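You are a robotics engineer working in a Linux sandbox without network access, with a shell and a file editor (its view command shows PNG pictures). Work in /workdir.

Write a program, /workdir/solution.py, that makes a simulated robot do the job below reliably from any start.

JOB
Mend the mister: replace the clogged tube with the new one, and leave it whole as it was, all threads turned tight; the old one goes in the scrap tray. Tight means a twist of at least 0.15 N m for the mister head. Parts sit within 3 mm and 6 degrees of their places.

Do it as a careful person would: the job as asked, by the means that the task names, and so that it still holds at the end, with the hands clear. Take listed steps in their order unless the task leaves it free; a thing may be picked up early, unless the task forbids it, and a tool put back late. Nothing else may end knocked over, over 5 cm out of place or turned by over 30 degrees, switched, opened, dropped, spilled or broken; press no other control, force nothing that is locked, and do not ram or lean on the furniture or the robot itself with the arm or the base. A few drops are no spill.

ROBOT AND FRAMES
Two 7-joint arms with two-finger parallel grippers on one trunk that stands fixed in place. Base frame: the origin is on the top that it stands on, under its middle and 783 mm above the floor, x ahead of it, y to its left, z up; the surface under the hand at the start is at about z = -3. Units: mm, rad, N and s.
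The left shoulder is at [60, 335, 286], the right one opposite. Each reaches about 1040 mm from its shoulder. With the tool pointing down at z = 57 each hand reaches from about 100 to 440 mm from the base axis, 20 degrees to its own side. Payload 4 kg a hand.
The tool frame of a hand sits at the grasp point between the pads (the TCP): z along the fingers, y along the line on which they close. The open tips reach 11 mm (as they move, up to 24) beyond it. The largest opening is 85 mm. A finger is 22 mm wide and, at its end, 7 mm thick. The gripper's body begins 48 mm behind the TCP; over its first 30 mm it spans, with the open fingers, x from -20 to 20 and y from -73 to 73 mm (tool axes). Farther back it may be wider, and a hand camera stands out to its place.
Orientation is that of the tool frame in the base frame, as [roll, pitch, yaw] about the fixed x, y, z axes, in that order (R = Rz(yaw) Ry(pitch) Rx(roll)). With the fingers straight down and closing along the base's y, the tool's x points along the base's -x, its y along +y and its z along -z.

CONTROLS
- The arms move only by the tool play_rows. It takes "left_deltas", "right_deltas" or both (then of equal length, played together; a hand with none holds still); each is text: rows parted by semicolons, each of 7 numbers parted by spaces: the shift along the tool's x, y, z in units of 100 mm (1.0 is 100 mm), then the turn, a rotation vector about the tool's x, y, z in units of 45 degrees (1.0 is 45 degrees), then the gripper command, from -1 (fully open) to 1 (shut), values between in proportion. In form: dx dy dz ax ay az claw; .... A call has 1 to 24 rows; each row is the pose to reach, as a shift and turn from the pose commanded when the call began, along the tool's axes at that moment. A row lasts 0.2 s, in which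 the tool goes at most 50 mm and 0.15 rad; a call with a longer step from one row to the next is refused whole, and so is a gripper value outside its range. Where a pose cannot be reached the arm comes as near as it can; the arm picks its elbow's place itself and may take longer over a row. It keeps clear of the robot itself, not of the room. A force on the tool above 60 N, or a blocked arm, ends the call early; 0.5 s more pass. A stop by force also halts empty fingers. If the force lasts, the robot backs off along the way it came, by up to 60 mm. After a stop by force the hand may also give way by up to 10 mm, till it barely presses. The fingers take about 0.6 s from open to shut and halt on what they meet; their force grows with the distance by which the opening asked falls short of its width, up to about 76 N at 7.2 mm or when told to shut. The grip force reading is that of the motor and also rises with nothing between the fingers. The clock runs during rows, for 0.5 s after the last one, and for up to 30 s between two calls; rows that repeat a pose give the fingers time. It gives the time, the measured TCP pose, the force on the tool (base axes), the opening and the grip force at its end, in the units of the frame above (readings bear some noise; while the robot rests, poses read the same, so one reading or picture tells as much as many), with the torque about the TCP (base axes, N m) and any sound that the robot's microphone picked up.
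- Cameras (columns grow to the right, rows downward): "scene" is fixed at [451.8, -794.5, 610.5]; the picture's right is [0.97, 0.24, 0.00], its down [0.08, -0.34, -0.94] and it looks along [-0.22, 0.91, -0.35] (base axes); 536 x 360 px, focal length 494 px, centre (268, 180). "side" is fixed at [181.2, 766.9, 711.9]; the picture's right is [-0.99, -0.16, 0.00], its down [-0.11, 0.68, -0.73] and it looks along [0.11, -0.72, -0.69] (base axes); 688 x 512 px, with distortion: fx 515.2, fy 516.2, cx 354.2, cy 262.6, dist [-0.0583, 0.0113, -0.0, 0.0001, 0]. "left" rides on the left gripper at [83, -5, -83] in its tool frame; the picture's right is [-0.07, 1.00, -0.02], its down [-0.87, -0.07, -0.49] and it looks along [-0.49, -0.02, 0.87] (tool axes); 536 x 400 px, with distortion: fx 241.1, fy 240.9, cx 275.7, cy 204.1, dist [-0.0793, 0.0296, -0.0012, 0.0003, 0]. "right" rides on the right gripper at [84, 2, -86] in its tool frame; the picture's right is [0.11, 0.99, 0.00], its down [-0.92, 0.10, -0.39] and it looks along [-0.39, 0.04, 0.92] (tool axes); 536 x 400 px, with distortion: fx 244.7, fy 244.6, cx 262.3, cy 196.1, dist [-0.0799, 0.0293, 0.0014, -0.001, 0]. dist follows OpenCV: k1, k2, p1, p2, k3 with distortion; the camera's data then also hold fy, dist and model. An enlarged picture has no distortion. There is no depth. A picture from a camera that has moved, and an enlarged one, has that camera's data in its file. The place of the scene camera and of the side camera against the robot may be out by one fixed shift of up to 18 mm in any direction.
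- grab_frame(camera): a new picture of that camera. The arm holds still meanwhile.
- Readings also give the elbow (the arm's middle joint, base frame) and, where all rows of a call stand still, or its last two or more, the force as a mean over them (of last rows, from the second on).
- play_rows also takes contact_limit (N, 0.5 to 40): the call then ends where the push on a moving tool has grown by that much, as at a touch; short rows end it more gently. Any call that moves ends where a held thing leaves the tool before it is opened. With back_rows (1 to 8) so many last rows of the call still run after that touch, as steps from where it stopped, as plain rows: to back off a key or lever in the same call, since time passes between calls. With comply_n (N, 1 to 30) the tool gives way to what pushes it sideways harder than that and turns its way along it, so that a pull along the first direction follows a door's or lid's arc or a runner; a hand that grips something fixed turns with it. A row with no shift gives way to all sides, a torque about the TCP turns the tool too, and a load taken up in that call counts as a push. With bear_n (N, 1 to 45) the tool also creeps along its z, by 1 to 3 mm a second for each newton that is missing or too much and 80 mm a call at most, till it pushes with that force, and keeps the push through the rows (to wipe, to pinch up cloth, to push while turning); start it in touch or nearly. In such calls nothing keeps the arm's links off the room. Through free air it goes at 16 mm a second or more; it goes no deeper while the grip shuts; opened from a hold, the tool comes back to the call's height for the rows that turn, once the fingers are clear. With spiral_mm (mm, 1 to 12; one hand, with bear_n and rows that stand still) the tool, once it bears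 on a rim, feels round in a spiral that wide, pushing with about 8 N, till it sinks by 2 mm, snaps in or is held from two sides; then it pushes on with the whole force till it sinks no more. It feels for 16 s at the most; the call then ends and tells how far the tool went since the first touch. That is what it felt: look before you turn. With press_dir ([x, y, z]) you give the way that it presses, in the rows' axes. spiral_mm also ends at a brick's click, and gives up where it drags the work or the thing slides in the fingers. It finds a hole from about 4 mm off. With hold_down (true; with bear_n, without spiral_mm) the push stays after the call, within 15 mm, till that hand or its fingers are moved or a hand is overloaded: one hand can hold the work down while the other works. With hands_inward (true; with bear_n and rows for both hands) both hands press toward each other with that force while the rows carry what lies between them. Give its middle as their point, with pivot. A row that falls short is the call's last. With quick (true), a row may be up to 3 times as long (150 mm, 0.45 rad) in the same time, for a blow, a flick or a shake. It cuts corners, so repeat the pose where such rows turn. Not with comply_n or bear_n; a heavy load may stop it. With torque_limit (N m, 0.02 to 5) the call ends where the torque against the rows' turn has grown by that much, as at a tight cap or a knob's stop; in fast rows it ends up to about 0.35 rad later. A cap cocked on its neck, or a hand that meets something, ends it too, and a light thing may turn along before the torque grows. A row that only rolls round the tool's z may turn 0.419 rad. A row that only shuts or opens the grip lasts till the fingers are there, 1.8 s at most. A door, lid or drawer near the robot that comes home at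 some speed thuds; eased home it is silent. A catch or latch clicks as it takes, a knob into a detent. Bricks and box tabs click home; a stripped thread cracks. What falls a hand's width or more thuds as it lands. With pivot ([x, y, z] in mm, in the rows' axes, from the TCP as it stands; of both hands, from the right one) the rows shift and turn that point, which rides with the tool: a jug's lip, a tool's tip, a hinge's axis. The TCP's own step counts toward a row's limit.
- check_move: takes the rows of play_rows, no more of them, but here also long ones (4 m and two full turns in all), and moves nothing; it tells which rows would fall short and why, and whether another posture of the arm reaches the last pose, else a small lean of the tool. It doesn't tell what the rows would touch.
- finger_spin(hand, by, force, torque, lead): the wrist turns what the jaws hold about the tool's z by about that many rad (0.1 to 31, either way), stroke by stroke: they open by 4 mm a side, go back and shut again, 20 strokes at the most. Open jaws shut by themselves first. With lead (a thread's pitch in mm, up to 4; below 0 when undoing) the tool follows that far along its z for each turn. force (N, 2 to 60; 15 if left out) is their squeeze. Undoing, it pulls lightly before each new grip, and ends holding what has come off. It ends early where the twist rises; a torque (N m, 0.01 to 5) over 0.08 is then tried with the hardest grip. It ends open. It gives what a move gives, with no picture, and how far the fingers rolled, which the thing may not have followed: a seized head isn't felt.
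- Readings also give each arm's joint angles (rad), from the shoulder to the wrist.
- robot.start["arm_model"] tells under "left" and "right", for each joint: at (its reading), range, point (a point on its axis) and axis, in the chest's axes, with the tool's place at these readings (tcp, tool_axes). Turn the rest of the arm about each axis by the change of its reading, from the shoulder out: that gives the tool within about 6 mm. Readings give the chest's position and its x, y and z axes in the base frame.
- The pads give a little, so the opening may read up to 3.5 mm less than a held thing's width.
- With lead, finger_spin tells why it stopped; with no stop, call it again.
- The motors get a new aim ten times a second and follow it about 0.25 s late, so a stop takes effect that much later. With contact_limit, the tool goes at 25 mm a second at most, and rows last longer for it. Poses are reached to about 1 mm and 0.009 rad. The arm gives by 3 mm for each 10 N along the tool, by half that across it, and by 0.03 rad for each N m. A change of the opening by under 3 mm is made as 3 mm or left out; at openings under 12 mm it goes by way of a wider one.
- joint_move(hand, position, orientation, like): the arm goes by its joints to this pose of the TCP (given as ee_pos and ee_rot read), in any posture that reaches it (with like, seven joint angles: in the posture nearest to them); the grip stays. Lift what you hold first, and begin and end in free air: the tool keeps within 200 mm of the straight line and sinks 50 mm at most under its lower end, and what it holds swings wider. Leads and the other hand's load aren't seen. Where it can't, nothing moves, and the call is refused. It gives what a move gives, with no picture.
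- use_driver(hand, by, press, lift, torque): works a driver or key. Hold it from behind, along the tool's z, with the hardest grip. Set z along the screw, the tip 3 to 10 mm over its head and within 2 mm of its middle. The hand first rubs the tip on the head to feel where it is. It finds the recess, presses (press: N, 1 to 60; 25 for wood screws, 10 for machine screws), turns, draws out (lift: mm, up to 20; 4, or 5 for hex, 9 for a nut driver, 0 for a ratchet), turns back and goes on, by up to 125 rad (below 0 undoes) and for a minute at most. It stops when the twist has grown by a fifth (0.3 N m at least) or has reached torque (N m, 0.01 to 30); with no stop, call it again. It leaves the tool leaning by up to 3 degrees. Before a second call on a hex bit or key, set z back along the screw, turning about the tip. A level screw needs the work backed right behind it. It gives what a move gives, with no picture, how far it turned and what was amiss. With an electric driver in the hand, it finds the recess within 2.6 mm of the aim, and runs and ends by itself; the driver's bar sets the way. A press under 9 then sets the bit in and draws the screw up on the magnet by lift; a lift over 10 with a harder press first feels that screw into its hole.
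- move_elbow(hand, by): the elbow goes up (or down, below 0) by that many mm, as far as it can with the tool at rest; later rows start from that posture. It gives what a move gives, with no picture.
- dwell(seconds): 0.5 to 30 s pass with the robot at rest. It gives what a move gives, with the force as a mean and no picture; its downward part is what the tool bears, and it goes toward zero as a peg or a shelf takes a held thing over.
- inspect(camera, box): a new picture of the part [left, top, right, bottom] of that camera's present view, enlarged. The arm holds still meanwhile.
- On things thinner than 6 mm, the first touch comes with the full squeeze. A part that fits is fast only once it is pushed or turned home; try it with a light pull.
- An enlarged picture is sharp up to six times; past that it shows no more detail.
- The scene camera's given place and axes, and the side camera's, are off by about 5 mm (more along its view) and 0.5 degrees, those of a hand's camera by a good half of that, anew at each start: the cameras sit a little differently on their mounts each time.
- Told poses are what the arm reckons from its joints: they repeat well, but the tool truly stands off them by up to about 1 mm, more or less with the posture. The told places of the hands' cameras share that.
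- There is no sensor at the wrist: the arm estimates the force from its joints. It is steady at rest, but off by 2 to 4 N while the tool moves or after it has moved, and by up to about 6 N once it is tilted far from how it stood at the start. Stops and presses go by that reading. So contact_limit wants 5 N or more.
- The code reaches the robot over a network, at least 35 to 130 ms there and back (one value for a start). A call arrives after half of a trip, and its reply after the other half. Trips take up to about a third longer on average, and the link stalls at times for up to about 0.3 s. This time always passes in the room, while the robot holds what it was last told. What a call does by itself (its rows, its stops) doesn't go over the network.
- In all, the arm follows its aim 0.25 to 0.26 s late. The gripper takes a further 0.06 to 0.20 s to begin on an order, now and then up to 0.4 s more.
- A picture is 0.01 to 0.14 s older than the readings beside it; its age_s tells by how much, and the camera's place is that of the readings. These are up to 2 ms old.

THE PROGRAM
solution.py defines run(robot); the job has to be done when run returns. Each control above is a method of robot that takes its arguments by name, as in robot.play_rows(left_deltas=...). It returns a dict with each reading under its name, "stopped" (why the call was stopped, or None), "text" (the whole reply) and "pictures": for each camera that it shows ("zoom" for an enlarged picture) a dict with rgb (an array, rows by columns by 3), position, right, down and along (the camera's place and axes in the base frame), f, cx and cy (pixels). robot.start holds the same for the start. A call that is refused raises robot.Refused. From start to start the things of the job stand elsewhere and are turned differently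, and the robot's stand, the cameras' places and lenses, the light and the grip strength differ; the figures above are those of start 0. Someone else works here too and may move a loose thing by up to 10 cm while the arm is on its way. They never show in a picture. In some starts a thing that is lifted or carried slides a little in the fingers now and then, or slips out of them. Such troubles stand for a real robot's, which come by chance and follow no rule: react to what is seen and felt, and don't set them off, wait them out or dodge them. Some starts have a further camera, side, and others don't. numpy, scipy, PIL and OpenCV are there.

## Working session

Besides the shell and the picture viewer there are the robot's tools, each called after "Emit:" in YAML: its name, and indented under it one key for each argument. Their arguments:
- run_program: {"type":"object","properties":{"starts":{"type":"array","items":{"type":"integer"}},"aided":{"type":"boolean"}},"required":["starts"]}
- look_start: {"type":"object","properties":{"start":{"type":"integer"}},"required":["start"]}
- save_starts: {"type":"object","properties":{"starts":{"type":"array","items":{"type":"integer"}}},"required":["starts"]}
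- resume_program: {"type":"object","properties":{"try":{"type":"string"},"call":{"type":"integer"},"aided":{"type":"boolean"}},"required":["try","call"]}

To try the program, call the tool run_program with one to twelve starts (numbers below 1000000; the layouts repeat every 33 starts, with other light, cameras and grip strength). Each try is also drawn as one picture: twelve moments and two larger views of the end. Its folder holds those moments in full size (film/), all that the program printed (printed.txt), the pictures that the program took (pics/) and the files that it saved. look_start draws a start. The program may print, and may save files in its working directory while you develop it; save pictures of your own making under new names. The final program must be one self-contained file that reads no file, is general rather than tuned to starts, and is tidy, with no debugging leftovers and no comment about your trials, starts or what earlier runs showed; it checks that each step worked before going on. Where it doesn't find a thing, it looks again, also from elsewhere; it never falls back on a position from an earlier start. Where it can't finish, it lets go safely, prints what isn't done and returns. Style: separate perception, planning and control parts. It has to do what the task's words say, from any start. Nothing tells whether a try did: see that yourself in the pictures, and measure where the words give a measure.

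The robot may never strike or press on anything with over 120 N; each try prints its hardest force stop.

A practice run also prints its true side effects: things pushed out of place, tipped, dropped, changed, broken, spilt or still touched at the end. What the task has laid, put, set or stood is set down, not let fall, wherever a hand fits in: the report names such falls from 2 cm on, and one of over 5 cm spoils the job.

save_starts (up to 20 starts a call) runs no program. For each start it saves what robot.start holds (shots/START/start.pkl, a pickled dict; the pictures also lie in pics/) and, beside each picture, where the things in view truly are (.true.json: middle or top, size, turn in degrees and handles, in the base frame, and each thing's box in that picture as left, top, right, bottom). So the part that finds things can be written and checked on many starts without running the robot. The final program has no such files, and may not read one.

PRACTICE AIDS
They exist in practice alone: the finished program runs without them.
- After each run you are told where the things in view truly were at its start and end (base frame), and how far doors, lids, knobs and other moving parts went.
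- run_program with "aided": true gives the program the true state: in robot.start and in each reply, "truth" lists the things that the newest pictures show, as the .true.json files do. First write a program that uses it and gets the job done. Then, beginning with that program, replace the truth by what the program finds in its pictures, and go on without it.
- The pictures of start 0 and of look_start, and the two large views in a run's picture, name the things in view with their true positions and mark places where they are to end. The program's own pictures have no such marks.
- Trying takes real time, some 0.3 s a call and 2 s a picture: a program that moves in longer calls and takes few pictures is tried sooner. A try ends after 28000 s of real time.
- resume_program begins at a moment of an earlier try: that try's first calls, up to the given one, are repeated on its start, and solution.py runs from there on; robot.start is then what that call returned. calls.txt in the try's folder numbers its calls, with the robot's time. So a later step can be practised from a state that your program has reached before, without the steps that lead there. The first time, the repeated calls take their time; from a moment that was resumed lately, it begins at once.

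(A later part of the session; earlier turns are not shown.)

```bash
cd /workdir && cat src/3_planning.py
```

```text
# ================================================================== planning

LOW_CLUTTER, TALL_CLUTTER, UNSEEN_HEIGHT = 30.0, 100.0, 205.0
WANTED_GAP, TRAVEL_GAP = 25.0, 15.0
HOVER, LAY_OPENING = 65.0, 24.0
ROW_JOINT_STEP = 0.18  # a joint keeps up with this much in a row; beyond it the elbow swings out instead
LOOKOUT = np.array([290.0, 260.0, 0.0])


class Arm:
    """The kinematics of one arm.  All methods work on stacks of postures."""

    def __init__(self, start, side):
        model = start["arm_model"][side]
        chest = frame(start["chest position"], *np.array(start["chest axes"])[1:])
        self.zero = np.array(model["at"])
        self.low, self.high = np.array(model["range"]).T
        self.points = place(chest, np.array(model["point"]))
        self.axes = unit(np.array(model["axis"]) @ chest[:3, :3].T)
        tool_turn = Rotation.from_matrix(np.array(model["tool_axes"]).T).as_rotvec()
        self.tool = chest @ pose(model["tcp"], tool_turn)
        self.skews = [np.cross(np.eye(3), axis) for axis in self.axes]
        self.shoulder = self.points[1]
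        self.column = np.array([(*self.points[0, :2], z, 52) for z in range(15, 230, 30)] + [(*self.shoulder, 72)])

    def forward(self, q):
        """The tool poses, and a point on each joint's axis, and the axes."""
        moved = np.tile(np.eye(4), (len(q), 1, 1))
        points, axes = [], []
        for angle, point, axis, skew in zip((q - self.zero).T[..., None, None], self.points, self.axes, self.skews):
            points.append(moved[:, :3, :3] @ point + moved[:, :3, 3])
            axes.append(moved[:, :3, :3] @ axis)
            moved[:, :3, :3] = moved[:, :3, :3] @ (np.eye(3) + np.sin(angle) * skew + (1 - np.cos(angle)) * (skew @ skew))
            moved[:, :3, 3] = points[-1] - moved[:, :3, :3] @ point
        return moved @ self.tool, np.stack(points, 1), np.stack(axes, 1)

    def solve(self, goals, q, steps, free=np.ones(7)):
        """Least-motion steps toward the goals; gives the postures and which of them got there."""
        for _ in range(steps):
            tools, points, axes = self.forward(q)
            turns = Rotation.from_matrix(goals[:, :3, :3] @ tools[:, :3, :3].transpose(0, 2, 1)).as_rotvec()
            error = np.hstack([(goals[:, :3, 3] - tools[:, :3, 3]) / 300, turns])
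            rates = np.concatenate([np.cross(axes, tools[:, None, :3, 3] - points) / 300, axes], 2) * free[:, None]
            step = (rates @ np.linalg.solve(rates.transpose(0, 2, 1) @ rates + 1e-3 * np.eye(6), error[..., None]))[..., 0]
            q = q + step / np.maximum(1, np.abs(step).max(1, keepdims=True) / 0.6)
        return q, np.linalg.norm(error, axis=1) < 4e-3

    def margin(self, q):
        """How far each joint is from the nearer end of its range."""
        return np.minimum(q - self.low, self.high - q)

    def postures(self, goals):
        """Elbow-up postures that reach the goals, and the index of the goal that each one reaches."""
        wrists = goals[:, :3, 3] - goals[:, :3, 2] * np.linalg.norm(self.tool[:3, 3] - self.points[5])
        heading = azimuth_of((wrists - self.shoulder).T) * self.axes[0, 2]
        q = np.tile([0, 0.6, 0, 1.8, 0, 0.8, 0], (len(goals), 1))
        q[:, 0] = heading
        held_swing = np.array([1, 1, 0, 1, 1, 1, 1.0])
        turned = self.forward(q)[0]
        turned[:, :3, :3] = goals[:, :3, :3]
        turned[:, :3, 3] = self.forward(q)[1][:, 5] + goals[:, :3, 3] - wrists
        q = self.solve(turned, q, 10, np.array([0, 0, 0, 0, 1, 1, 1.0]))[0]
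        q = self.solve(goals, q, 8, held_swing)[0]
        flipped = q * [1, 1, 1, 1, 1, -1, 1] + [0, 0, 0, 0, np.pi, 0, np.pi]
        q = np.vstack([wrist + swing * np.eye(7)[2] for wrist in (q, flipped) for swing in (0, -0.3, 0.3, -0.7, 0.7)])
        index = np.arange(len(q)) % len(goals)
        q, reached = self.solve(goals[index], q, 8, held_swing)
        q = (q + np.pi) % TURN - np.pi
        reached &= self.margin(q).min(1) > 0.01
        return q[reached], index[reached]

    def follow(self, q, routes):
        """The postures that rows take from q along the routes, and which routes can be followed."""
        trail, possible = [], np.ones(len(q), bool)
        for goals in routes.transpose(1, 0, 2, 3):
            q, reached = self.solve(goals, q, 4)
            possible &= reached & (self.margin(q).min(1) > 0.01)
            trail.append(q)
        return np.stack(trail, 1), possible

    def links(self, points):
        """Ball centres along the upper arm and the forearm."""
        upper = np.linspace(points[:, 1], points[:, 3], 9, axis=1)[:, 1:]
        return upper, np.linspace(points[:, 3], points[:, 5], 8, axis=1)[:, 1:]


class Room:
    """The space that the arms may use: over the table, around the things of the job."""

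    MAST = np.array([(0, 0, 30, 55), (0, 0, 85, 55), (55, 0, 110, 38), (-60, 0, 110, 40)]
                    + [(30 - 0.24 * z, 0, z, 30) for z in range(150, 800, 50)], float)

    def __init__(self, scene, left_start):
        self.scene, self.unseen, self.far = scene, UNSEEN_HEIGHT, np.inf
        self.left_corner = np.array([170, max(left_start[1, 3], LOOKOUT[1]) + 130])
        self.right_corner = np.array([0.0, 0.0])

    def enclose(self):
        """Bound the space by the things: a wall, furniture at the left or piles at the right may stand just beyond."""
        scene, self.unseen = self.scene, -np.inf
        bottle, tray = scene.bottle.position, scene.tray.balls(scene.tray.pose)
        self.far = max(thing.position[0] for thing in scene.known()) + 270
        self.left_corner = np.array([min(170, tray[:, 0].mean()), max(tray[:, 1].max() + 35, scene.holder.position[1] + 75)])
        self.right_corner = np.array([max(360, bottle[0] + 55), bottle[1] - 175])

    def admit(self, thing):
        """Widen the space to a thing that now stands near or beyond its bounds."""
        if (thing.position[:2] > self.left_corner - (0, 60)).all():
            self.left_corner[1] = thing.position[1] + 60

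    def gaps(self, centres, radii, floor):
        """The least gaps of stacks of balls to the table and to the three bounds."""
        x, y, z = np.moveaxis(centres, -1, 0)
        height = z - self.scene.table
        below = height - np.maximum(floor, self.unseen)
        left = box_distance([self.left_corner[0] - x, self.left_corner[1] - y])
        right = box_distance([self.right_corner[0] - x, y - self.right_corner[1], height - TALL_CLUTTER])
        return [(gap - radii).min(1) for gap in (below, right, left, self.far - x)]


def box_distance(outside):
    """The signed distance from a box, given how far a point lies outside each of its faces."""
    return np.linalg.norm(np.maximum(outside, 0), axis=0) + np.minimum(np.max(outside, axis=0), 0)


class Planner:
    """Chooses poses and ways for one hand, with its load, while all else stands still."""

    def __init__(self, room, hand, other, opening=None, ignore=(), load=None):
        self.room, self.arm, self.q = room, hand.arm, hand.q
        opening = hand.width if opening is None else opening
        thing, grasp = load or (hand.held, hand.grasp)
        low = [finger_balls(opening)] + ([thing.balls(grasp)] if thing else [])
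        self.balls = np.vstack([gripper_balls(opening)] + low)
        self.floor = np.where(np.arange(len(self.balls)) < len(gripper_balls(opening)), LOW_CLUTTER, -8.0)
        links = np.hstack(other.arm.links(other.arm.forward(other.q[None])[1]))[0]
        groups = [np.vstack([other.balls, np.column_stack([links, np.full(len(links), 50)])]),
                  np.vstack([Room.MAST, hand.arm.column, other.arm.column])]
        groups += [t.balls(t.pose) for t in room.scene.known() if t is not thing and t not in ignore]
        self.groups = groups

    def ball_gaps(self, centres, radii, floor, groups):
        gaps = self.room.gaps(centres, radii, floor)
        for group in groups:
            nearest = [(cdist(part, group[:, :3]) - group[:, 3]).min(1)
                       for part in np.array_split(centres.reshape(-1, 3), 1 + centres.size // 12000)]
            gaps.append((np.concatenate(nearest).reshape(len(centres), -1) - radii).min(1))
        return np.stack(gaps, 1)

    def hand_gaps(self, tools):
        """For each tool pose, the hand's gap to each kind of obstacle."""
        return self.ball_gaps(place(tools, self.balls[:, :3]), self.balls[:, 3], self.floor, self.groups)

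    def link_gaps(self, q):
        """For each posture, the gaps of the arm's links to the obstacles and to its own hand."""
        tools, points, _ = self.arm.forward(q)
        upper, fore = self.arm.links(points)
        balls = self.balls[self.balls[:, 3] > 4]
        own = np.linalg.norm(place(tools, balls[:, :3])[:, None] - upper[:, :5, None], axis=-1) - balls[:, 3] - 50
        return np.hstack([self.ball_gaps(fore, 48, LOW_CLUTTER, self.groups),
                          self.ball_gaps(upper, 50, TALL_CLUTTER, self.groups[:1]), own.min((1, 2))[:, None]])

    def gaps(self, q):
        return np.hstack([self.hand_gaps(self.arm.forward(q)[0]), self.link_gaps(q)])

    @staticmethod
    def crowding(gaps, count):
        """The cost of the narrowest gaps along each of so many routes; infinite for a collision."""
        gaps = gaps.reshape(count, -1, gaps.shape[1]).min(1)
        cost = 6 * (np.maximum(0, 1 - gaps / WANTED_GAP) ** 3).sum(1)
        return np.where(gaps.min(1) > 0, cost, np.inf)

    def rate(self, choices, wrist=None, most=80):
        """The whole cost of each (route of tool poses, cost) choice, and the best posture in which to begin it.

        `wrist` is a wish for the angle of the last joint.
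        """
        routes = np.array([with_stages(route) for route, _ in choices])
        base = [cost for _, cost in choices] + self.crowding(self.hand_gaps(routes.reshape(-1, 4, 4)), len(routes))
        costs, postures = np.full(len(routes), np.inf), np.zeros((len(routes), 7))
        order = np.argsort(base)[:np.isfinite(base).sum()]
        for first in range(0, len(order), most):
            batch = order[first:first + most]
            if base[batch[0]] > costs.min():
                break
            q, index = self.arm.postures(routes[batch, 0])
            near, reached = self.arm.solve(routes[batch, 0], np.tile(self.q, (len(batch), 1)), 4)
            q, index = np.vstack([q, near[reached]]), np.concatenate([batch[index], batch[reached]])
            if not len(q):
                continue
            trail, possible = self.arm.follow(q, routes[index])
            cost = base[index] + self.crowding(self.link_gaps(trail.reshape(-1, 7)), len(q))
            cost += 3 * (np.maximum(0, 1 - self.arm.margin(trail).min(1) / 0.3) ** 2).sum(1)
            cost += 1.2 * (trail[..., 2] ** 2).max(1) + np.abs(q - self.q) @ [0.3, 0.3, 0.3, 0.3, 0.3, 0.3, 0.1]
            if wrist is not None:
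                cost += 0.8 * np.abs(q[:, 6] - wrist)
            for k in np.flatnonzero(possible):
                if cost[k] < costs[index[k]]:
                    costs[index[k]], postures[index[k]] = cost[k], q[k]
        return costs, postures

    def best(self, choices, wrist=None):
        """The few best routes that differ in posture, each with the posture in which to begin it."""
        choices = list(choices)
        if choices:
            costs, postures = self.rate(choices, wrist)
            for _ in range(3):
                k = costs.argmin()
                if np.isfinite(costs[k]):
                    yield np.array(choices[k][0]), postures[k]
                costs[np.abs(postures - postures[k]).max(1) < 0.5] = np.inf

    def gaps_to_keep(self, goal):
        """The gaps to keep on a way to the goal: the travel gap, or less where its ends have less."""
        return np.minimum(TRAVEL_GAP, self.gaps(np.array([self.q, goal])).min(0) - 2)

    def detours(self, goal, count, spread):
        """Random postures between the present one and the goal, with the tool raised and drawn to the middle."""
        random = np.random.default_rng(count + int(np.abs(self.q).sum() * 1e3))
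        share = np.clip(random.uniform(-0.2, 1.2, (count, 1)), 0, 1)
        q = self.q + (goal - self.q) * share + random.normal(0, spread, (count, 7)) * random.uniform(0, 1, (count, 1))
        tools = self.arm.forward(q)[0]
        middle = LOOKOUT + Z * (self.room.scene.table + 370) + random.normal(0, 70, (count, 3))
        return self.arm.solve(shifted(tools, (middle - tools[:, :3, 3]) * random.uniform(0, 1, (count, 3))), q, 5)[0]

    def way(self, goal):
        """Postures from the present one to the goal, with a clear joint move between each two, or None."""
        keep = self.gaps_to_keep(goal)
        for count, spread in ((0, 0), (80, 0.3), (160, 0.7), (240, 1.2)):
            nodes = np.array([self.q, goal])
            if count:
                extra = self.detours(goal, count, spread)
                nodes = np.vstack([nodes, extra[(self.arm.margin(extra).min(1) > 0.08) & (self.gaps(extra) > keep + 3).all(1)]])
            lengths = cdist(nodes, nodes, w=[1, 2, 1, 1.5, 0.7, 0.7, 0.15]) ** (1 + spread) + 0.3
            checked = set()
            for _ in range(250):
                distance, previous = dijkstra(lengths, indices=1, return_predecessors=True)
                if np.isinf(distance[0]):
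                    break
                chain = [0]
                while chain[-1] != 1:
                    chain.append(previous[chain[-1]])
                for a, b in zip(chain, chain[1:]):
                    if (a, b) not in checked and not (self.gaps(joint_line(nodes[a], nodes[b], 0.06)) > keep).all():
                        lengths[a, b] = lengths[b, a] = 0
                        break
                    checked.add((a, b))
                else:
                    return nodes[chain]
        return None

    def as_rows(self, way, route):
        """The way as tool poses for rows, or None where rows would leave the arm worse placed for the route."""
        dense = np.vstack([joint_line(a, b, 0.01) for a, b in zip(way, way[1:])])
        tools = self.arm.forward(dense)[0]
        rows = [tools[0]]
        for tool, following in zip(tools[1:], tools[2:]):
            distance, angle = apart(rows[-1], following)
            if distance > 32 or angle > 0.12:
                rows.append(tool)
        rows = np.array(rows[1:] + [tools[-1]])
        (trail,), (possible,) = self.arm.follow(self.q[None], rows[None])
        ends = np.array([way[-1], trail[-1]])
        (meant, onward), _ = self.arm.follow(ends, np.array([with_stages(route)] * 2))
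        margin = np.minimum(0.2, self.arm.margin(np.vstack([way, meant])).min(0) - 0.02)
        roomy = (self.arm.margin(np.vstack([trail, onward])) > margin).all()
        alike = np.abs(trail[-1] - way[-1]).max() < 0.15
        smooth = np.abs(np.diff(np.vstack([self.q, trail]), axis=0)).max() < ROW_JOINT_STEP
        clear = (self.gaps(trail) > self.gaps_to_keep(way[-1]) - 2).all()
        return rows if possible and roomy and alike and smooth and clear else None


def joint_line(start, end, step):
    return np.linspace(start, end, 2 + int(np.abs(end - start).max() / step))


def with_stages(route):
    """A route with two more poses between each two of its own."""
    legs = [(start, *offset(start, end)) for start, end in zip(route, route[1:])]
    return [route[0]] + [start @ pose(shift * k / 3, turn * k / 3) for start, shift, turn in legs for k in (1, 2, 3)]


def stroke(start, sense):
    """The further poses of half a turn about a pose's own z; none where the sense is 0."""
    return [start @ pose(turn=Z * sense * angle) for angle in (np.pi / 2, np.pi) if sense]


def for_tool(choices, grasp):
    """The choices that a function gives for a thing held in this grasp, as routes of the tool."""
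    return [(np.array(route) @ np.linalg.inv(grasp), cost) for route, cost in choices(grasp)]


def on_tool_axis(grasp):
    """Whether a thing in this grasp hangs straight under the tool, so that a roll turns it about its own axis."""
    return bool(np.hypot(*grasp[:2, 3]) < 2.5 and tilt_of(grasp) > np.pi - 0.04)


def backed(tool, distance):
    return tool @ pose(-Z * distance)


def spins(where, count):
    """A pose turned about its own z in so many even steps."""
    return [where @ pose(turn=Z * TURN * k / count) for k in range(count)]


def right_lookout(table):
    """Choices for the right hand to look along the table, ready to go for the bottle."""
    return [([pointing((300, y, table + 305), np.radians(100), np.radians(25))], -y / 100) for y in (-40, -90, -140)]


def lookouts(position, table, load):
    """Sets of choices for the left hand to look down on a position, and on the table around."""
    centre = position * (1, 1, 0)
    sets = []
    for shift, height in (((0, 0), 335), ((0, 110), 335), ((-70, 0), 290), ((0, -130), 335), ((90, 0), 290)):
        spot = centre + (*shift, table + height + (60 if load else 0))
        sets.append([([pointing(spot + near * unit(LOOKOUT - centre), azimuth, np.pi / 2)], 4 * abs(azimuth) + near / 20)
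                     for azimuth in np.radians(np.arange(-90, 91, 30)) for near in (0, 50, 100)])
    return sets


def bottle_grips(bottle):
    """Side grips on the bottle, so nearly level that the nozzle can swing past the hand's camera."""
    height = min(74, BOTTLE_WALL_TOP * bottle.scale - 3)
    for azimuth, dip in product(np.radians(np.arange(55, 141, 5)), np.radians([12, 14, 16])):
        if 6 + 80 * np.cos(dip) - 100 * np.sin(dip) > min(NOZZLE_REACH * bottle.scale + 7, 63):
            grip = pointing(bottle.position + Z * height - 6 * level(azimuth), azimuth, dip)
            yield [shifted(grip, 8 * Z - HOVER * level(azimuth)), grip], abs(backed(grip, 300)[0, 3] - 240) / 100 + 10 * dip


def shroud_grips(head, sense):
    """The two grips from above on the head's flat sides, over its axis, and the stroke that is to follow."""
    for side in (-1, 1):
        grip = head.pose @ frame(Z * ((HEAD_HEIGHT - 21) * head.scale + finger_reach(HEAD_WIDTH)), side * Y, -Z)
        yield [backed(grip, HOVER), grip, *stroke(grip, sense)], 0.0


def collar_grips(head):
    """Routes that take a head that has fallen over by its collar, past the trigger, and lift it."""
    for side, lean in product(np.radians([90, 180, 270]), np.radians([65, 78, 90, 100, 110])):
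        along = -level(side) * np.sin(lean) - Z * np.cos(lean)
        middle = Z * 11 * head.scale - along * (finger_reach(2 * COLLAR_RADIUS) - 8)
        for grip in spins(head.pose @ frame(middle, level(side + np.pi / 2), along), 2):
            if grip[2, 2] < -0.3:
                yield [backed(grip, HOVER), grip, shifted(grip, HOVER * Z)], 3 * lean


def parking_places(scene):
    """Routes for the head down onto bare table, away from where the hand has still to work."""
    others = np.vstack([thing.balls(thing.pose)[:, :2] for thing in (scene.holder, scene.tray)])
    spots = scene.spots
    room = cdist(spots[:, :2], others).min(1)
    from_bottle = np.linalg.norm(spots - scene.bottle.position, axis=1)
    costs = (np.maximum(0, 170 - room) / 45) ** 2 + (np.maximum(0, 110 - from_bottle) / 25) ** 2 + from_bottle / 150
    costs += 4 * scene.spot_flaws
    for k in np.argsort(costs)[:120]:
        for stand in spins(pose(spots[k]), 8):
            yield [shifted(stand, 45 * Z), stand], costs[k]


def stub_grip(tube, lean):
    """A grip on a tube's stub, as a tool pose in its frame; a positive lean turns the camera toward its tip."""
    along = -Z * np.cos(lean) - X * np.sin(lean)
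    tips = Z * (FLANGE_TOP * tube.scale + 3.0 + 11 * abs(np.sin(lean))) - X * 5 * np.sin(lean)
    return frame(tips - along * finger_reach(2 * STUB_RADIUS), -Y, along)


def tube_picks(tube, leans):
    """Routes that take a standing or lying tube by its stub and lift it clear."""
    standing = tilt_of(tube.pose) < 0.5
    lift = tube.pose[:3, 2] * (NECK_TOP - TUBE_SEAT + 18) * tube.scale if standing else Z * HOVER
    for spin, (lean, cost) in product(spins(tube.pose, 24), leans.items()):
        grip = spin @ stub_grip(tube, lean)
        if np.isfinite(cost) and grip[2, 2] < -0.35:
            yield [backed(grip, HOVER), grip, shifted(grip, lift)], cost


def tray_lays(tray, tube, grasp):
    """Routes for a tube down into the tray, tip first and nearly level, with the hand above it."""
    room, length = TRAY_SIZE[0] * tray.scale[0] - 2 * TRAY_WALL, TUBE_LENGTH * tube.scale
    hand_up = pose(turn=-Z * azimuth_of(-grasp[2, :3]))
    for end, slope, roll in product((0, np.pi), np.radians([5, 8, 11, 14, 18]), np.radians([0, -15, 15, -30, 30])):
        heading = level(azimuth_of(tray.pose[:3, 0]) + end)
        tip = tray.position - heading * (room / 2 - min(10, (room - length) / 2))
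        tip += Z * (TRAY_FLOOR + FILTER_RADIUS * tube.scale + 2)
        lay = frame(tip, np.cross(heading, Z), heading * np.cos(slope) + Z * np.sin(slope)) @ pose(turn=Z * roll) @ hand_up
        yield [shifted(lay, HOVER * Z), lay], 60 * slope ** 2 + abs(roll)


def insertions(bottle, seat, above, sense=0):
    """Routes down the bottle's axis from one nominal height to another, any way round, and the stroke that follows."""
    for start, end in zip(spins(bottle.at_height(above), 24), spins(bottle.at_height(seat), 24)):
        yield [start, end, *stroke(end, -sense)], 0.0
```

```bash
cd /workdir && cat src/4_control.py; cat dev/log.py dev/rec.py; cat lg.sh
```

```text
# =================================================================== control

FULL_OPENING = 85.0


class Link:
    """The robot, with its newest readings."""

    def __init__(self, robot):
        self.robot, self.readings = robot, robot.start

    def call(self, control, **arguments):
        try:
            reply = getattr(self.robot, control)(**arguments)
        except self.robot.Refused as refusal:
            raise Trouble(f"{control} was refused: {refusal}") from refusal
        if "left_ee_pos" in reply:
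            self.readings = reply
        return reply


class Hand:
    """Moves one hand and keeps track of what it holds."""

    def __init__(self, link, side):
        self.link, self.side = link, side
        self.arm = Arm(link.robot.start, side)
        self.aim = self.pose
        self.opening = self.width
        self.held = self.grasp = None

    def reading(self, name):
        return np.array(self.link.readings[f"{self.side}_{name}"], float)

    @property
    def pose(self):
        return pose(self.reading("ee_pos"), Rotation.from_euler("xyz", self.reading("ee_rot")).as_rotvec())

    @property
    def height(self):
        return self.reading("ee_pos")[2]

    @property
    def q(self):
        return self.reading("joint angles")

    @property
    def width(self):
        return float(self.reading("grip_width"))

    @property
    def twist(self):
        """The moment on the tool about the upright: above 0 where it is turning something in from above."""
        return self.reading("moment")[2]

    @property
    def balls(self):
        balls = np.vstack([gripper_balls(self.width), finger_balls(self.width)])
        return np.column_stack([place(self.pose, balls[:, :3]), balls[:, 3]])

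    def take(self, thing):
        """Note that the hand holds the thing, as that stands now."""
        self.held, self.grasp = thing, np.linalg.inv(self.pose) @ thing.pose

    def carry_along(self):
        """Move the held thing's pose along with the hand, or report that it is gone."""
        thing = self.held
        if thing:
            thing.pose = self.pose @ self.grasp
            if self.width < 3:
                self.held = self.grasp = thing.pose = None
                raise Trouble(f"the {thing.name} slipped out of the fingers")

    def follow(self, poses, **limits):
        """Play the poses as rows.  Tells whether one of the limits ended them early."""
        for first in range(0, len(poses), 24):
            part = poses[first:first + 24]
            claw = np.clip(1 - 2 * self.opening / FULL_OPENING, -1, 1)
            rows = [(*shift / 100, *turn / (np.pi / 4), claw) for shift, turn in (offset(self.aim, p) for p in part)]
            text = "; ".join(" ".join(f"{value:.5f}" for value in row) for row in rows)
            reply = self.link.call("play_rows", **{f"{self.side}_deltas": text}, **limits)
            stopped = reply["stopped"] or ("out of reach" if "out of reach" in reply["text"] else None)
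            self.aim = self.pose if stopped else part[-1]
            self.carry_along()
            if stopped and (not limits or "blocked" in stopped):
                raise Trouble(f"the {self.side} arm was stopped ({stopped})")
            if stopped:
                return True
        return False

    def move(self, goal, step=25.0):
        """Go straight to a pose through free air."""
        self.follow(straight(self.aim, goal, step))

    def feel(self, goal, step=5.0, force=8.0):
        """Go straight toward a pose and stop at a touch.  Tells whether it stopped."""
        return self.follow(straight(self.aim, goal, step, 0.04), contact_limit=force)

    def settle(self, goal):
        """Go to a pose in free air, and take out what the measured pose then lacks."""
        self.move(goal)
        distance, angle = apart(self.pose, goal)
        if distance > 0.8 or angle > 0.012:
            self.aim = self.pose
            self.move(goal)

    def return_to(self, goal):
        """Go back to a pose from which the hand has given way."""
        distance, angle = apart(self.pose, goal)
        if distance > 1.2 or angle > 0.015:
            self.aim = self.pose
            self.move(goal, step=3)
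        self.carry_along()

    def roll(self, angle, step, pitch=0.0, **limits):
        """Roll about the tool's z, advancing like a screw of this pitch."""
        count = int(abs(angle) / step) + 1
        angles = np.linspace(0, angle, count + 1)[1:]
        return self.follow([self.aim @ pose(Z * pitch * a / TURN, Z * a) for a in angles], **limits)

    def feel_round(self, force):
        """Bear down on a rim and feel round in a spiral until the held thing sinks in."""
        self.follow([self.aim] * 3, bear_n=force, spiral_mm=5, press_dir=(-self.aim[2, :3]).tolist())
        self.aim = self.pose

    def set_opening(self, opening):
        if abs(opening - self.opening) > 1:
            self.opening = opening
            self.follow([self.aim] * 3)

    def release(self, opening):
        self.held = self.grasp = None
        self.set_opening(opening)

    def swing(self, goal):
        """Go by the joints to a posture, in stretches that stay near a straight line."""
        line = joint_line(self.q, goal, 0.05)
        tools = self.arm.forward(line)[0]
        track = tools[:, :3, 3]
        bulge = np.linalg.norm(track - np.linspace(track[0], track[-1], len(track)), axis=1).max()
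        if bulge > 120 or track[:, 2].min() < track[[0, -1], 2].min() - 30:
            self.swing(line[len(line) // 2])
            self.swing(goal)
            return
        reply = self.link.call("joint_move", hand=self.side, position=track[-1].tolist(), like=goal.tolist(),
                               orientation=Rotation.from_matrix(tools[-1, :3, :3]).as_euler("xyz").tolist())
        self.aim = self.pose if reply["stopped"] else tools[-1]
        self.carry_along()
        if reply["stopped"]:
            raise Trouble(f"the {self.side} arm was stopped ({reply['stopped']})")

    def travel(self, way, rows):
        """Go along a way of postures: by these rows, or by the joints where there are none."""
        if rows is None:
            for posture in way[1:]:
                self.swing(posture)
        else:
            self.follow(rows)



# ===== call log (development)
_call = Link.call
def _logged(self, control, **arguments):
    f = open('log.txt', 'a')
    self.n = getattr(self, 'n', 0) + 1
    import inspect as _i
    who = [fr.function for fr in _i.stack(0)[1:9] if fr.function not in ('follow', '_logged', '_keeping', 'run', '<module>', '<lambda>', '<listcomp>', '<dictcomp>', 'main')][:4]
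    try:
        r = _call(self, control, **arguments)
    except Trouble as e:
        print(self.n, control, who, 'REFUSED', e, file=f); self.n -= 1; raise
    if control not in ('grab_frame', 'inspect'):
        h = arguments.get('hand') or ('left' if 'left_deltas' in arguments else 'right')
        o = 'right' if h == 'left' else 'left'
        extra = {k: (v.count(';') + 1 if isinstance(v, str) else v) for k, v in arguments.items() if k not in ('like', 'position', 'orientation', 'hand')}
        notes = [l for l in r['text'].split('\n') if not l.startswith(('left', 'right', 'chest', 't:'))]
        print(self.n, 't', r['t'], control[:5], '<'.join(who), list(extra.values()), h[0].upper(), r[h + '_ee_pos'], 'F', r[h + '_contact_force'], 'Mz', r[h + '_moment'][2], r[o + '_moment'][2],
              'w', r[h + '_grip_width'], 'q', np.round(r[h + '_joint angles'], 1).tolist(), r['stopped'] or '', notes or '', file=f)
    else:
        print(self.n, control, arguments, file=open('looks.txt', 'a'))
    return r
Link.call = _logged

# ===== look recorder (development)
import pickle, time
_TN = {'bottle': 'mister bottle'}
_call2 = Link.call
def _keeping(self, control, **a):
    r = _call2(self, control, **a)
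    if control == 'grab_frame':
        if a['camera'] == 'left': self.pics, self.truth = {}, {}
        self.pics[a['camera']] = r['pictures'][a['camera']]
        self.truth.update({t['name']: t for t in r.get('truth') or []})
    return r
Link.call = _keeping
def _note(*a): print(*a, file=open('see.txt', 'a'))
def _wrap(name):
    inner = getattr(Eyes, name)
    def outer(self, arg):
        thing = getattr(arg, 'held', arg); fresh = self.readings is not self.link.readings
        t = time.process_time(); self.look()
        if fresh:
            self.count = getattr(self, 'count', 0) + 1; left, right = self.hands
            pickle.dump(dict(thing=thing.name, pics={c: dict(p, rgb=cv2.imencode('.png', p['rgb'])[1]) for c, p in self.link.pics.items()}, truth=self.link.truth,
                             readings={k: v for k, v in self.link.readings.items() if k not in ('pictures', 'truth')}, held=left.held and left.held.name, grasp=left.grasp, holding=bool(right.held),
                             belief={t.name: t.pose for t in self.scene.known()}, scale=self.scene.scale, tray=self.scene.tray.scale, table=self.scene.table,
                             cal=[np.median(c, 0) for c in self.calibrations.values()]), open('look%03d.pkl' % self.count, 'wb'))
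        self.notes = []; r = inner(self, arg)
        _note('L%d c%d' % (self.count, self.link.n), name[:5], thing.name, r, '%.0fs' % (time.process_time() - t), '|', ' | '.join(self.notes))
        return r
    setattr(Eyes, name, outer)
_wrap('locate'); _wrap('check_grasp')
_best, _believe = Eyes.best_of, Eyes.believe
def _best_of(self, thing, guesses):
    g = _best(self, thing, guesses)
    if guesses: self.notes.append('%s*%d %.2f/%d' % (thing.name.split()[-1] if 'tube' != thing.name[-4:] else thing.name[:3], len(guesses), g.evidence, g.seen))
    return g
def _believed(self, thing, guess):
    if thing.pose is not None: self.notes[-1] += ' d%.1f' % np.linalg.norm(guess.balls(guess.pose)[:, :3] - thing.balls(thing.pose)[:, :3], axis=1).max()
    else: self.notes[-1] += ' new'
    t = self.link.truth.get(_TN.get(thing.name, thing.name))
    if t:
        c = place(guess.pose, np.array([[14.75, 0, 30] if thing is self.scene.head else [0, 0, thing.shape.corners[:, 2].max() / 2]]) * guess.scale)[0]
        self.notes[-1] += ' E%.1f' % np.linalg.norm(c - t['centre'])
    if thing is self.scene.bottle: self.notes[-1] += ' s%.3f' % guess.scale
    _believe(self, thing, guess)
Eyes.best_of, Eyes.believe = _best_of, _believed
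#!/bin/bash
# lg.sh RUN FROM TO : compact log
awk -v a=$2 -v b=$3 '$1>=a && $1<=b' /workdir/runs/$1/log.txt | sed -e 's/play_ //; s/stopped in row \([0-9]*\) (\w* hand): the \(\w*\)[^[]*/STOP\1 \2 /; s/\[.hardest.*//; s/, / /g; s/<[a-z_]* \[/ [/' | { if [ -z "$Q" ]; then sed -e 's/ q \[[^]]* \([-0-9.]*\)\]/ q7 \1/'; else cat; fi; } | cut -c1-${W:-230}
```

```bash
cd /workdir && ls runs/019_start0 | head -30; for s in 0 1 2 4; do echo == $s; cat runs/019_start$s/printed.txt | cut -c1-200; done; cat dev/pv.py
```

```text
calls.txt
film
film.png
log.txt
look001.pkl
look002.pkl
look003.pkl
look004.pkl
look005.pkl
look006.pkl
look007.pkl
look008.pkl
look009.pkl
look010.pkl
look011.pkl
look012.pkl
look013.pkl
look014.pkl
look015.pkl
look016.pkl
look017.pkl
look018.pkl
look019.pkl
look020.pkl
look021.pkl
looks.txt
pics
printed.txt
see.txt
solution.py
== 0
DROP mister head at [390. 126. 116.] call 63
Trying to take the head off: the mister head slipped out of the fingers.
DROP clogged tube at [251. 281. 120.] call 80
Trying to put the clogged tube in the scrap tray: the clogged tube slipped out of the fingers.
DROP new tube at [352. 199. 150.] call 128
Trying to put the new tube in: the new tube slipped out of the fingers.
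Trying to put the new tube in: there is no room to grip the new tube.
Trying to put the new tube in: there is no room to grip the new tube.
Trying to put the new tube in: there is no room to grip the new tube.
Trying to put the new tube in: there is no room to grip the new tube.
Not done: put the new tube in; screw the head on tight; let go of the bottle.
== 1
DROP mister head at [353. 276. 143.] call 71
Trying to take the head off: the mister head slipped out of the fingers.
DROP clogged tube at [157. 296. 108.] call 88
Trying to put the clogged tube in the scrap tray: the clogged tube slipped out of the fingers.
DROP new tube at [360. 313. 125.] call 145
Trying to put the new tube in: the new tube slipped out of the fingers.
Trying to put the new tube in: the new tube is not to be seen.
Trying to put the new tube in: there is no room to grip the new tube.
Trying to put the new tube in: the new tube is not to be seen.
Trying to put the new tube in: the new tube is not to be seen.
Not done: put the new tube in; screw the head on tight; let go of the bottle.
== 2
DROP mister head at [333. 273. 102.] call 50
Trying to take the head off: the mister head slipped out of the fingers.
DROP clogged tube at [177. 358. 123.] call 68
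Trying to put the clogged tube in the scrap tray: the clogged tube slipped out of the fingers.
Trying to put the clogged tube in the scrap tray: there is no room to grip the clogged tube.
Trying to put the clogged tube in the scrap tray: there is no room to grip the clogged tube.
Trying to put the clogged tube in the scrap tray: there is no room to grip the clogged tube.
Trying to put the clogged tube in the scrap tray: there is no room to grip the clogged tube.
Not done: put the clogged tube in the scrap tray; put the new tube in; screw the head on tight; let go of the bottle.
== 4
DROP mister head at [350. 299. 187.] call 87
Trying to take the head off: the mister head slipped out of the fingers.
DROP clogged tube at [193. 434. 125.] call 104
Trying to put the clogged tube in the scrap tray: the clogged tube slipped out of the fingers.
Trying to put the clogged tube in the scrap tray: there is no room to grip the clogged tube.
Trying to put the clogged tube in the scrap tray: there is no room to grip the clogged tube.
Trying to put the clogged tube in the scrap tray: there is no room to grip the clogged tube.
Trying to put the clogged tube in the scrap tray: there is no room to grip the clogged tube.
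Not done: put the clogged tube in the scrap tray; put the new tube in; screw the head on tight; let go of the bottle.
"""helpers to test perception on recorded looks"""
import os
os.environ['OMP_NUM_THREADS']=os.environ['OPENBLAS_NUM_THREADS']='1'
import sys; sys.path.insert(0,'/workdir/dev')
from rd import *
cv2.setNumThreads(1)
np.set_printoptions(precision=1,suppress=True,linewidth=220)
S=module(0,1,2)
def hand_balls(d):
    out=[]
    for h in('left','right'):
        w=d['readings'][h+'_grip_width']; b=np.vstack([S.gripper_balls(w),S.finger_balls(w)]); b[:,:3]=S.place(tool(d,h),b[:,:3]); out.append(b)
    return np.vstack(out)
CAL={}
def views(run,d):
    if run not in CAL:
        d1=look(run,1); CAL[run]={}
        for c in('left','right'):
            v=S.View(d1['pics'][c],tool(d1,c),hand_balls(d1)); CAL[run][c]=(S.mounting_error(v,d1['readings'][c+'_grip_width']),S.white_point(v.rgb))
    out=[]
    for c in('left','right'):
        v=S.View(d['pics'][c],tool(d,c),hand_balls(d)); v.calibrate(*(d['cal'][c=='right'] if 'cal' in d else CAL[run][c])); out.append(v)
    return out
def true_scene(run,d):
    sc=S.Scene(); sc.scale=s=true_scale(run)
    for n,a in NAMES.items(): getattr(sc,a).pose=true_pose(S,d,n,s)
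    if 'scrap tray' in d['truth']: sc.tray.scale=d['truth']['scrap tray']['size']/S.TRAY_SIZE
    return sc
def others(sc,thing): return [p for t in sc.known() if t is not thing and t is not sc.tray for p in t.solids()]
def overlay(v,g,oth,size=380,text='',extra=None):
    P=S.outline(g,v,oth)[0]
    if len(P)<3: P=g.balls(g.pose)[:,:3]
    uv=v.pixels(P)[0]; c=(uv.min(0)+uv.max(0))/2; h=min(max(np.ptp(uv,axis=0).max()*.6,25),270); k=size/(2*h)
    M=np.array([[k,0,size/2-k*c[0]],[0,k,size/2-k*c[1]]])
    im=cv2.warpAffine(bright(v.rgb,.7),M,(size,size),flags=cv2.INTER_CUBIC)
    for q in uv: cv2.circle(im,tuple((M@(*q,1)*16).astype(int)),14,(255,0,255),-1,cv2.LINE_AA,4)
    return label(im,text)
def believed(run,n):
    """scene as believed after look n (taken from the next record)"""
    d=look(run,n); e=look(run,n+1) if n<count(run) else d; sc=S.Scene(); sc.scale=e['scale']; sc.tray.scale=e['tray']; sc.table=e['table']
    for t in(sc.bottle,sc.head,sc.holder,sc.tray,*sc.tubes):
        t.pose=e['belief'].get(t.name)
        if t.name in(d['held'],e['held']): t.pose=d['belief'].get(t.name)
    return d,sc
def show(items,size=330,f='/tmp/v.png'):
    ims=[]
    for run,n,a in items:
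        d,sc=believed(run,n); th=getattr(sc,a); oth=others(sc,th)
        ims.append(np.vstack([overlay(v,th,oth,size=size,text=f'{run} {n}') for v in views(run,d)]))
    cv2.imwrite(f,np.hstack(ims)[...,::-1])
```

View /workdir/runs/019_start0/film.png

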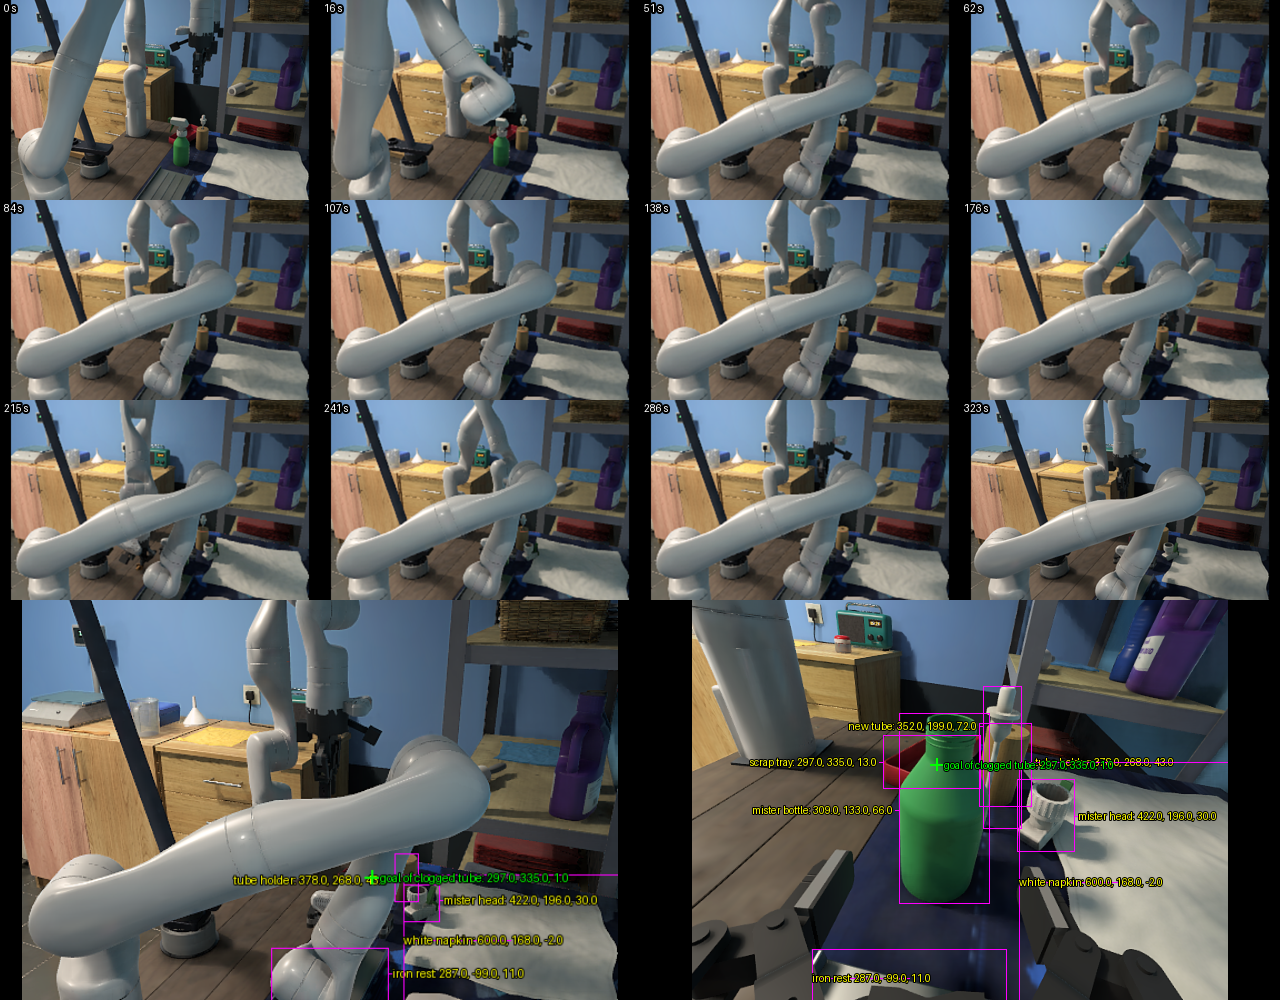

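```bash
cd /workdir && for s in 0 1 2 4; do echo == $s; tail -8 runs/019_start$s/see.txt | cut -c1-260; done; cat dev/rd.py
```

```text
== 0
L16 c120 locat new tube True 1s | bottle*1 0.61/252 | holder*1 0.62/163 | tray*1 0.57/172 | head*1 0.60/277 | new*1 0.53/192 d1.1 E0.7
L17 c133 locat new tube False 7s | bottle*1 0.67/271 | holder*1 0.47/128 | tray*1 0.58/144 | head*1 0.59/237 | new*1 0.13/107 | new*1 0.05/138 | new*3 0.20/91
L18 c137 locat new tube False 6s | bottle*1 0.65/270 | holder*1 0.61/170 | tray*1 0.56/165 | head*1 0.61/249 | new*1 0.07/172 | new*1 0.06/138 | new*3 0.21/83
L19 c141 locat new tube False 6s | bottle*1 0.60/280 | holder*1 0.66/163 | tray*1 0.57/166 | head*1 0.57/254 | new*1 0.11/161 | new*1 0.05/136 | new*3 0.12/44
L20 c145 locat new tube True 5s | bottle*1 0.69/285 | holder*1 0.54/166 | tray*1 0.55/184 | head*1 0.55/173 | new*1 0.09/162 | new*1 0.04/155 | new*3 0.33/41 new E252.8
L21 c148 locat new tube True 6s | bottle*1 0.70/281 | holder*1 0.55/165 | tray*1 0.55/184 | head*1 0.55/171 | new*1 0.32/42 | new*2 0.08/161 | new*3 0.33/42 d1.0 E252.4
L21 c148 locat new tube True 0s | 
L21 c148 locat new tube True 0s | 
== 1
L33 c197 locat new tube False 6s | bottle*1 0.55/204 | holder*1 0.50/178 | tray*1 0.56/236 | head*1 0.73/289 | new*1 0.10/121 | new*2 0.07/109 | new*3 0.18/110
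L34 c201 locat new tube False 6s | bottle*1 0.50/272 | holder*1 0.60/189 | tray*1 0.57/242 | head*1 0.67/287 | new*1 0.08/114 | new*2 0.07/181 | new*3 0.19/177
L34 c201 locat new tube False 4s | new*1 0.08/114 | new*2 0.07/181 | new*3 0.19/177
L35 c205 locat new tube False 6s | bottle*1 0.49/243 | holder*1 0.50/166 | tray*1 0.62/236 | head*1 0.76/283 | new*1 0.09/120 | new*2 0.08/104 | new*3 0.18/84
L36 c209 locat new tube False 5s | bottle*1 0.57/274 | holder*1 0.56/193 | tray*1 0.57/234 | head*1 0.72/272 | new*1 0.10/121 | new*2 0.11/168 | new*3 0.22/162
L37 c213 locat new tube False 7s | bottle*1 0.53/188 | holder*1 0.40/120 | tray*1 0.63/245 | head*1 0.77/292 | new*1 0.05/132 | new*2 0.09/78 | new*3 0.18/101
L38 c217 locat new tube False 6s | bottle*1 0.54/199 | holder*1 0.49/175 | tray*1 0.58/237 | head*1 0.72/289 | new*1 0.09/123 | new*2 0.08/108 | new*3 0.18/111
L39 c221 locat new tube False 7s | bottle*1 0.51/268 | holder*1 0.61/190 | tray*1 0.54/243 | head*1 0.67/287 | new*1 0.10/116 | new*2 0.09/138 | new*3 0.19/180
== 2
L7 c55 locat clogged tube True 0s | clo*1 0.54/83 d1.0 E1.1
L7 c55 locat clogged tube True 0s | 
L8 c60 locat clogged tube True 0s | bottle*1 0.50/248 | holder*1 0.58/56 | tray*1 0.57/206 | head*1 0.63/95 | clo*1 0.50/163 d0.3 E1.0
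L9 c73 locat clogged tube False 4s | bottle*1 0.49/156 | holder*1 0.54/200 | tray*1 0.62/241 | head*1 0.61/212 | clo*1 0.05/93 | clo*3 0.10/257
L10 c77 locat clogged tube True 3s | bottle*1 0.49/229 | holder*1 0.62/148 | tray*1 0.59/230 | head*1 0.60/120 | clo*1 0.04/149 | clo*3 0.53/97 new E51.7
L11 c80 locat clogged tube True 0s | bottle*1 0.48/229 | holder*1 0.62/148 | tray*1 0.59/230 | head*1 0.61/120 | clo*1 0.52/98 d1.8 E50.7
L11 c80 locat clogged tube True 0s | 
L11 c80 locat clogged tube True 0s | 
== 4
L10 c92 locat mister head True 15s | bottle*1 0.60/265 | holder*1 0.66/115 | tray*1 0.61/134 | head*1 0.06/456 | head*14 0.10/444 | head*12 0.55/372 new E1.4
L10 c92 locat clogged tube True 0s | clo*1 0.55/145 d0.9 E1.6
L10 c92 locat clogged tube True 0s | 
L11 c97 locat clogged tube True 0s | bottle*1 0.63/274 | holder*1 0.56/50 | tray*1 0.57/62 | head*1 0.41/197 | clo*1 0.50/152 d2.4 E2.3
L12 c109 locat clogged tube True 5s | bottle*1 0.65/268 | holder*1 0.71/107 | tray*1 0.64/173 | head*1 0.41/197 | clo*1 0.04/78 | clo*3 0.45/185 new E1.6
L13 c112 locat clogged tube True 1s | bottle*1 0.64/260 | holder*1 0.70/107 | tray*1 0.65/173 | head*1 0.41/197 | clo*1 0.43/168 d0.5 E1.7
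L13 c112 locat clogged tube True 0s | 
L13 c112 locat clogged tube True 0s | 
import pickle,glob,sys,cv2,numpy as np
sys.path.insert(0,'/workdir/dev')
from vis import save
def look(run,n):
    d=pickle.load(open(f'/workdir/runs/{run}/look{n:03d}.pkl','rb'))
    for p in d['pics'].values(): p['rgb']=cv2.imdecode(p['rgb'],1)
    return d
def count(run): return len(glob.glob(f'/workdir/runs/{run}/look*.pkl'))
def label(im,t):
    im=im.copy(); cv2.putText(im,t,(3,14),0,.45,(255,255,0),1,cv2.LINE_AA); return im
RUNS=sorted(f.split('/')[-2] for f in glob.glob('/workdir/runs/01[2345]*/look001.pkl'))
def module(*parts):
    import types
    S=types.ModuleType('S'); src=''.join(open(f).read() for p in parts for f in sorted(glob.glob(f'/workdir/src/{p}_*.py')))
    open('/tmp/S.py','w').write(src); exec(compile(src,'/tmp/S.py','exec'),S.__dict__); return S
def tool(d,h):
    from scipy.spatial.transform import Rotation
    T=np.eye(4); T[:3,3]=d['readings'][h+'_ee_pos']; T[:3,:3]=Rotation.from_euler('xyz',d['readings'][h+'_ee_rot']).as_matrix(); return T
def bright(im,g=.6): return (255*(im/255.)**g).astype(np.uint8)
NAMES={'mister bottle':'bottle','mister head':'head','new tube':'new_tube','clogged tube':'old_tube','tube holder':'holder','scrap tray':'tray'}
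def true_scale(run):
    from vis import truth
    t=truth(int(run.split('start')[1])) if int(run.split('start')[1])<40 else look(run,1)['truth']
    return (t['mister bottle']['size'][2]+t['new tube']['size'][2]+t['tube holder']['size'][2])/(128+139+86)
def true_pose(S,d,name,s):
    t=d['truth'].get(name)
    if t is None: return None
    c,yaw,tilt=np.array(t['centre'],float),np.radians(t['yaw']),t['tilt']; Z=S.Z
    if name=='mister bottle': return S.pose(c-Z*64*s)
    if name=='tube holder': return S.pose(c-Z*43*s)
    if name=='scrap tray': return S.pose(c-Z*t['size'][2]/2,Z*yaw)
    if name=='mister head': return S.pose(c,Z*(yaw+np.pi))@S.pose(np.array([-14.75,0,-30])*s)
    if tilt<10: return S.pose(c-Z*69.5*s)
    B=d['belief'][name].copy(); B[:3,3]=c-B[:3,2]*69.5*s; return B
```

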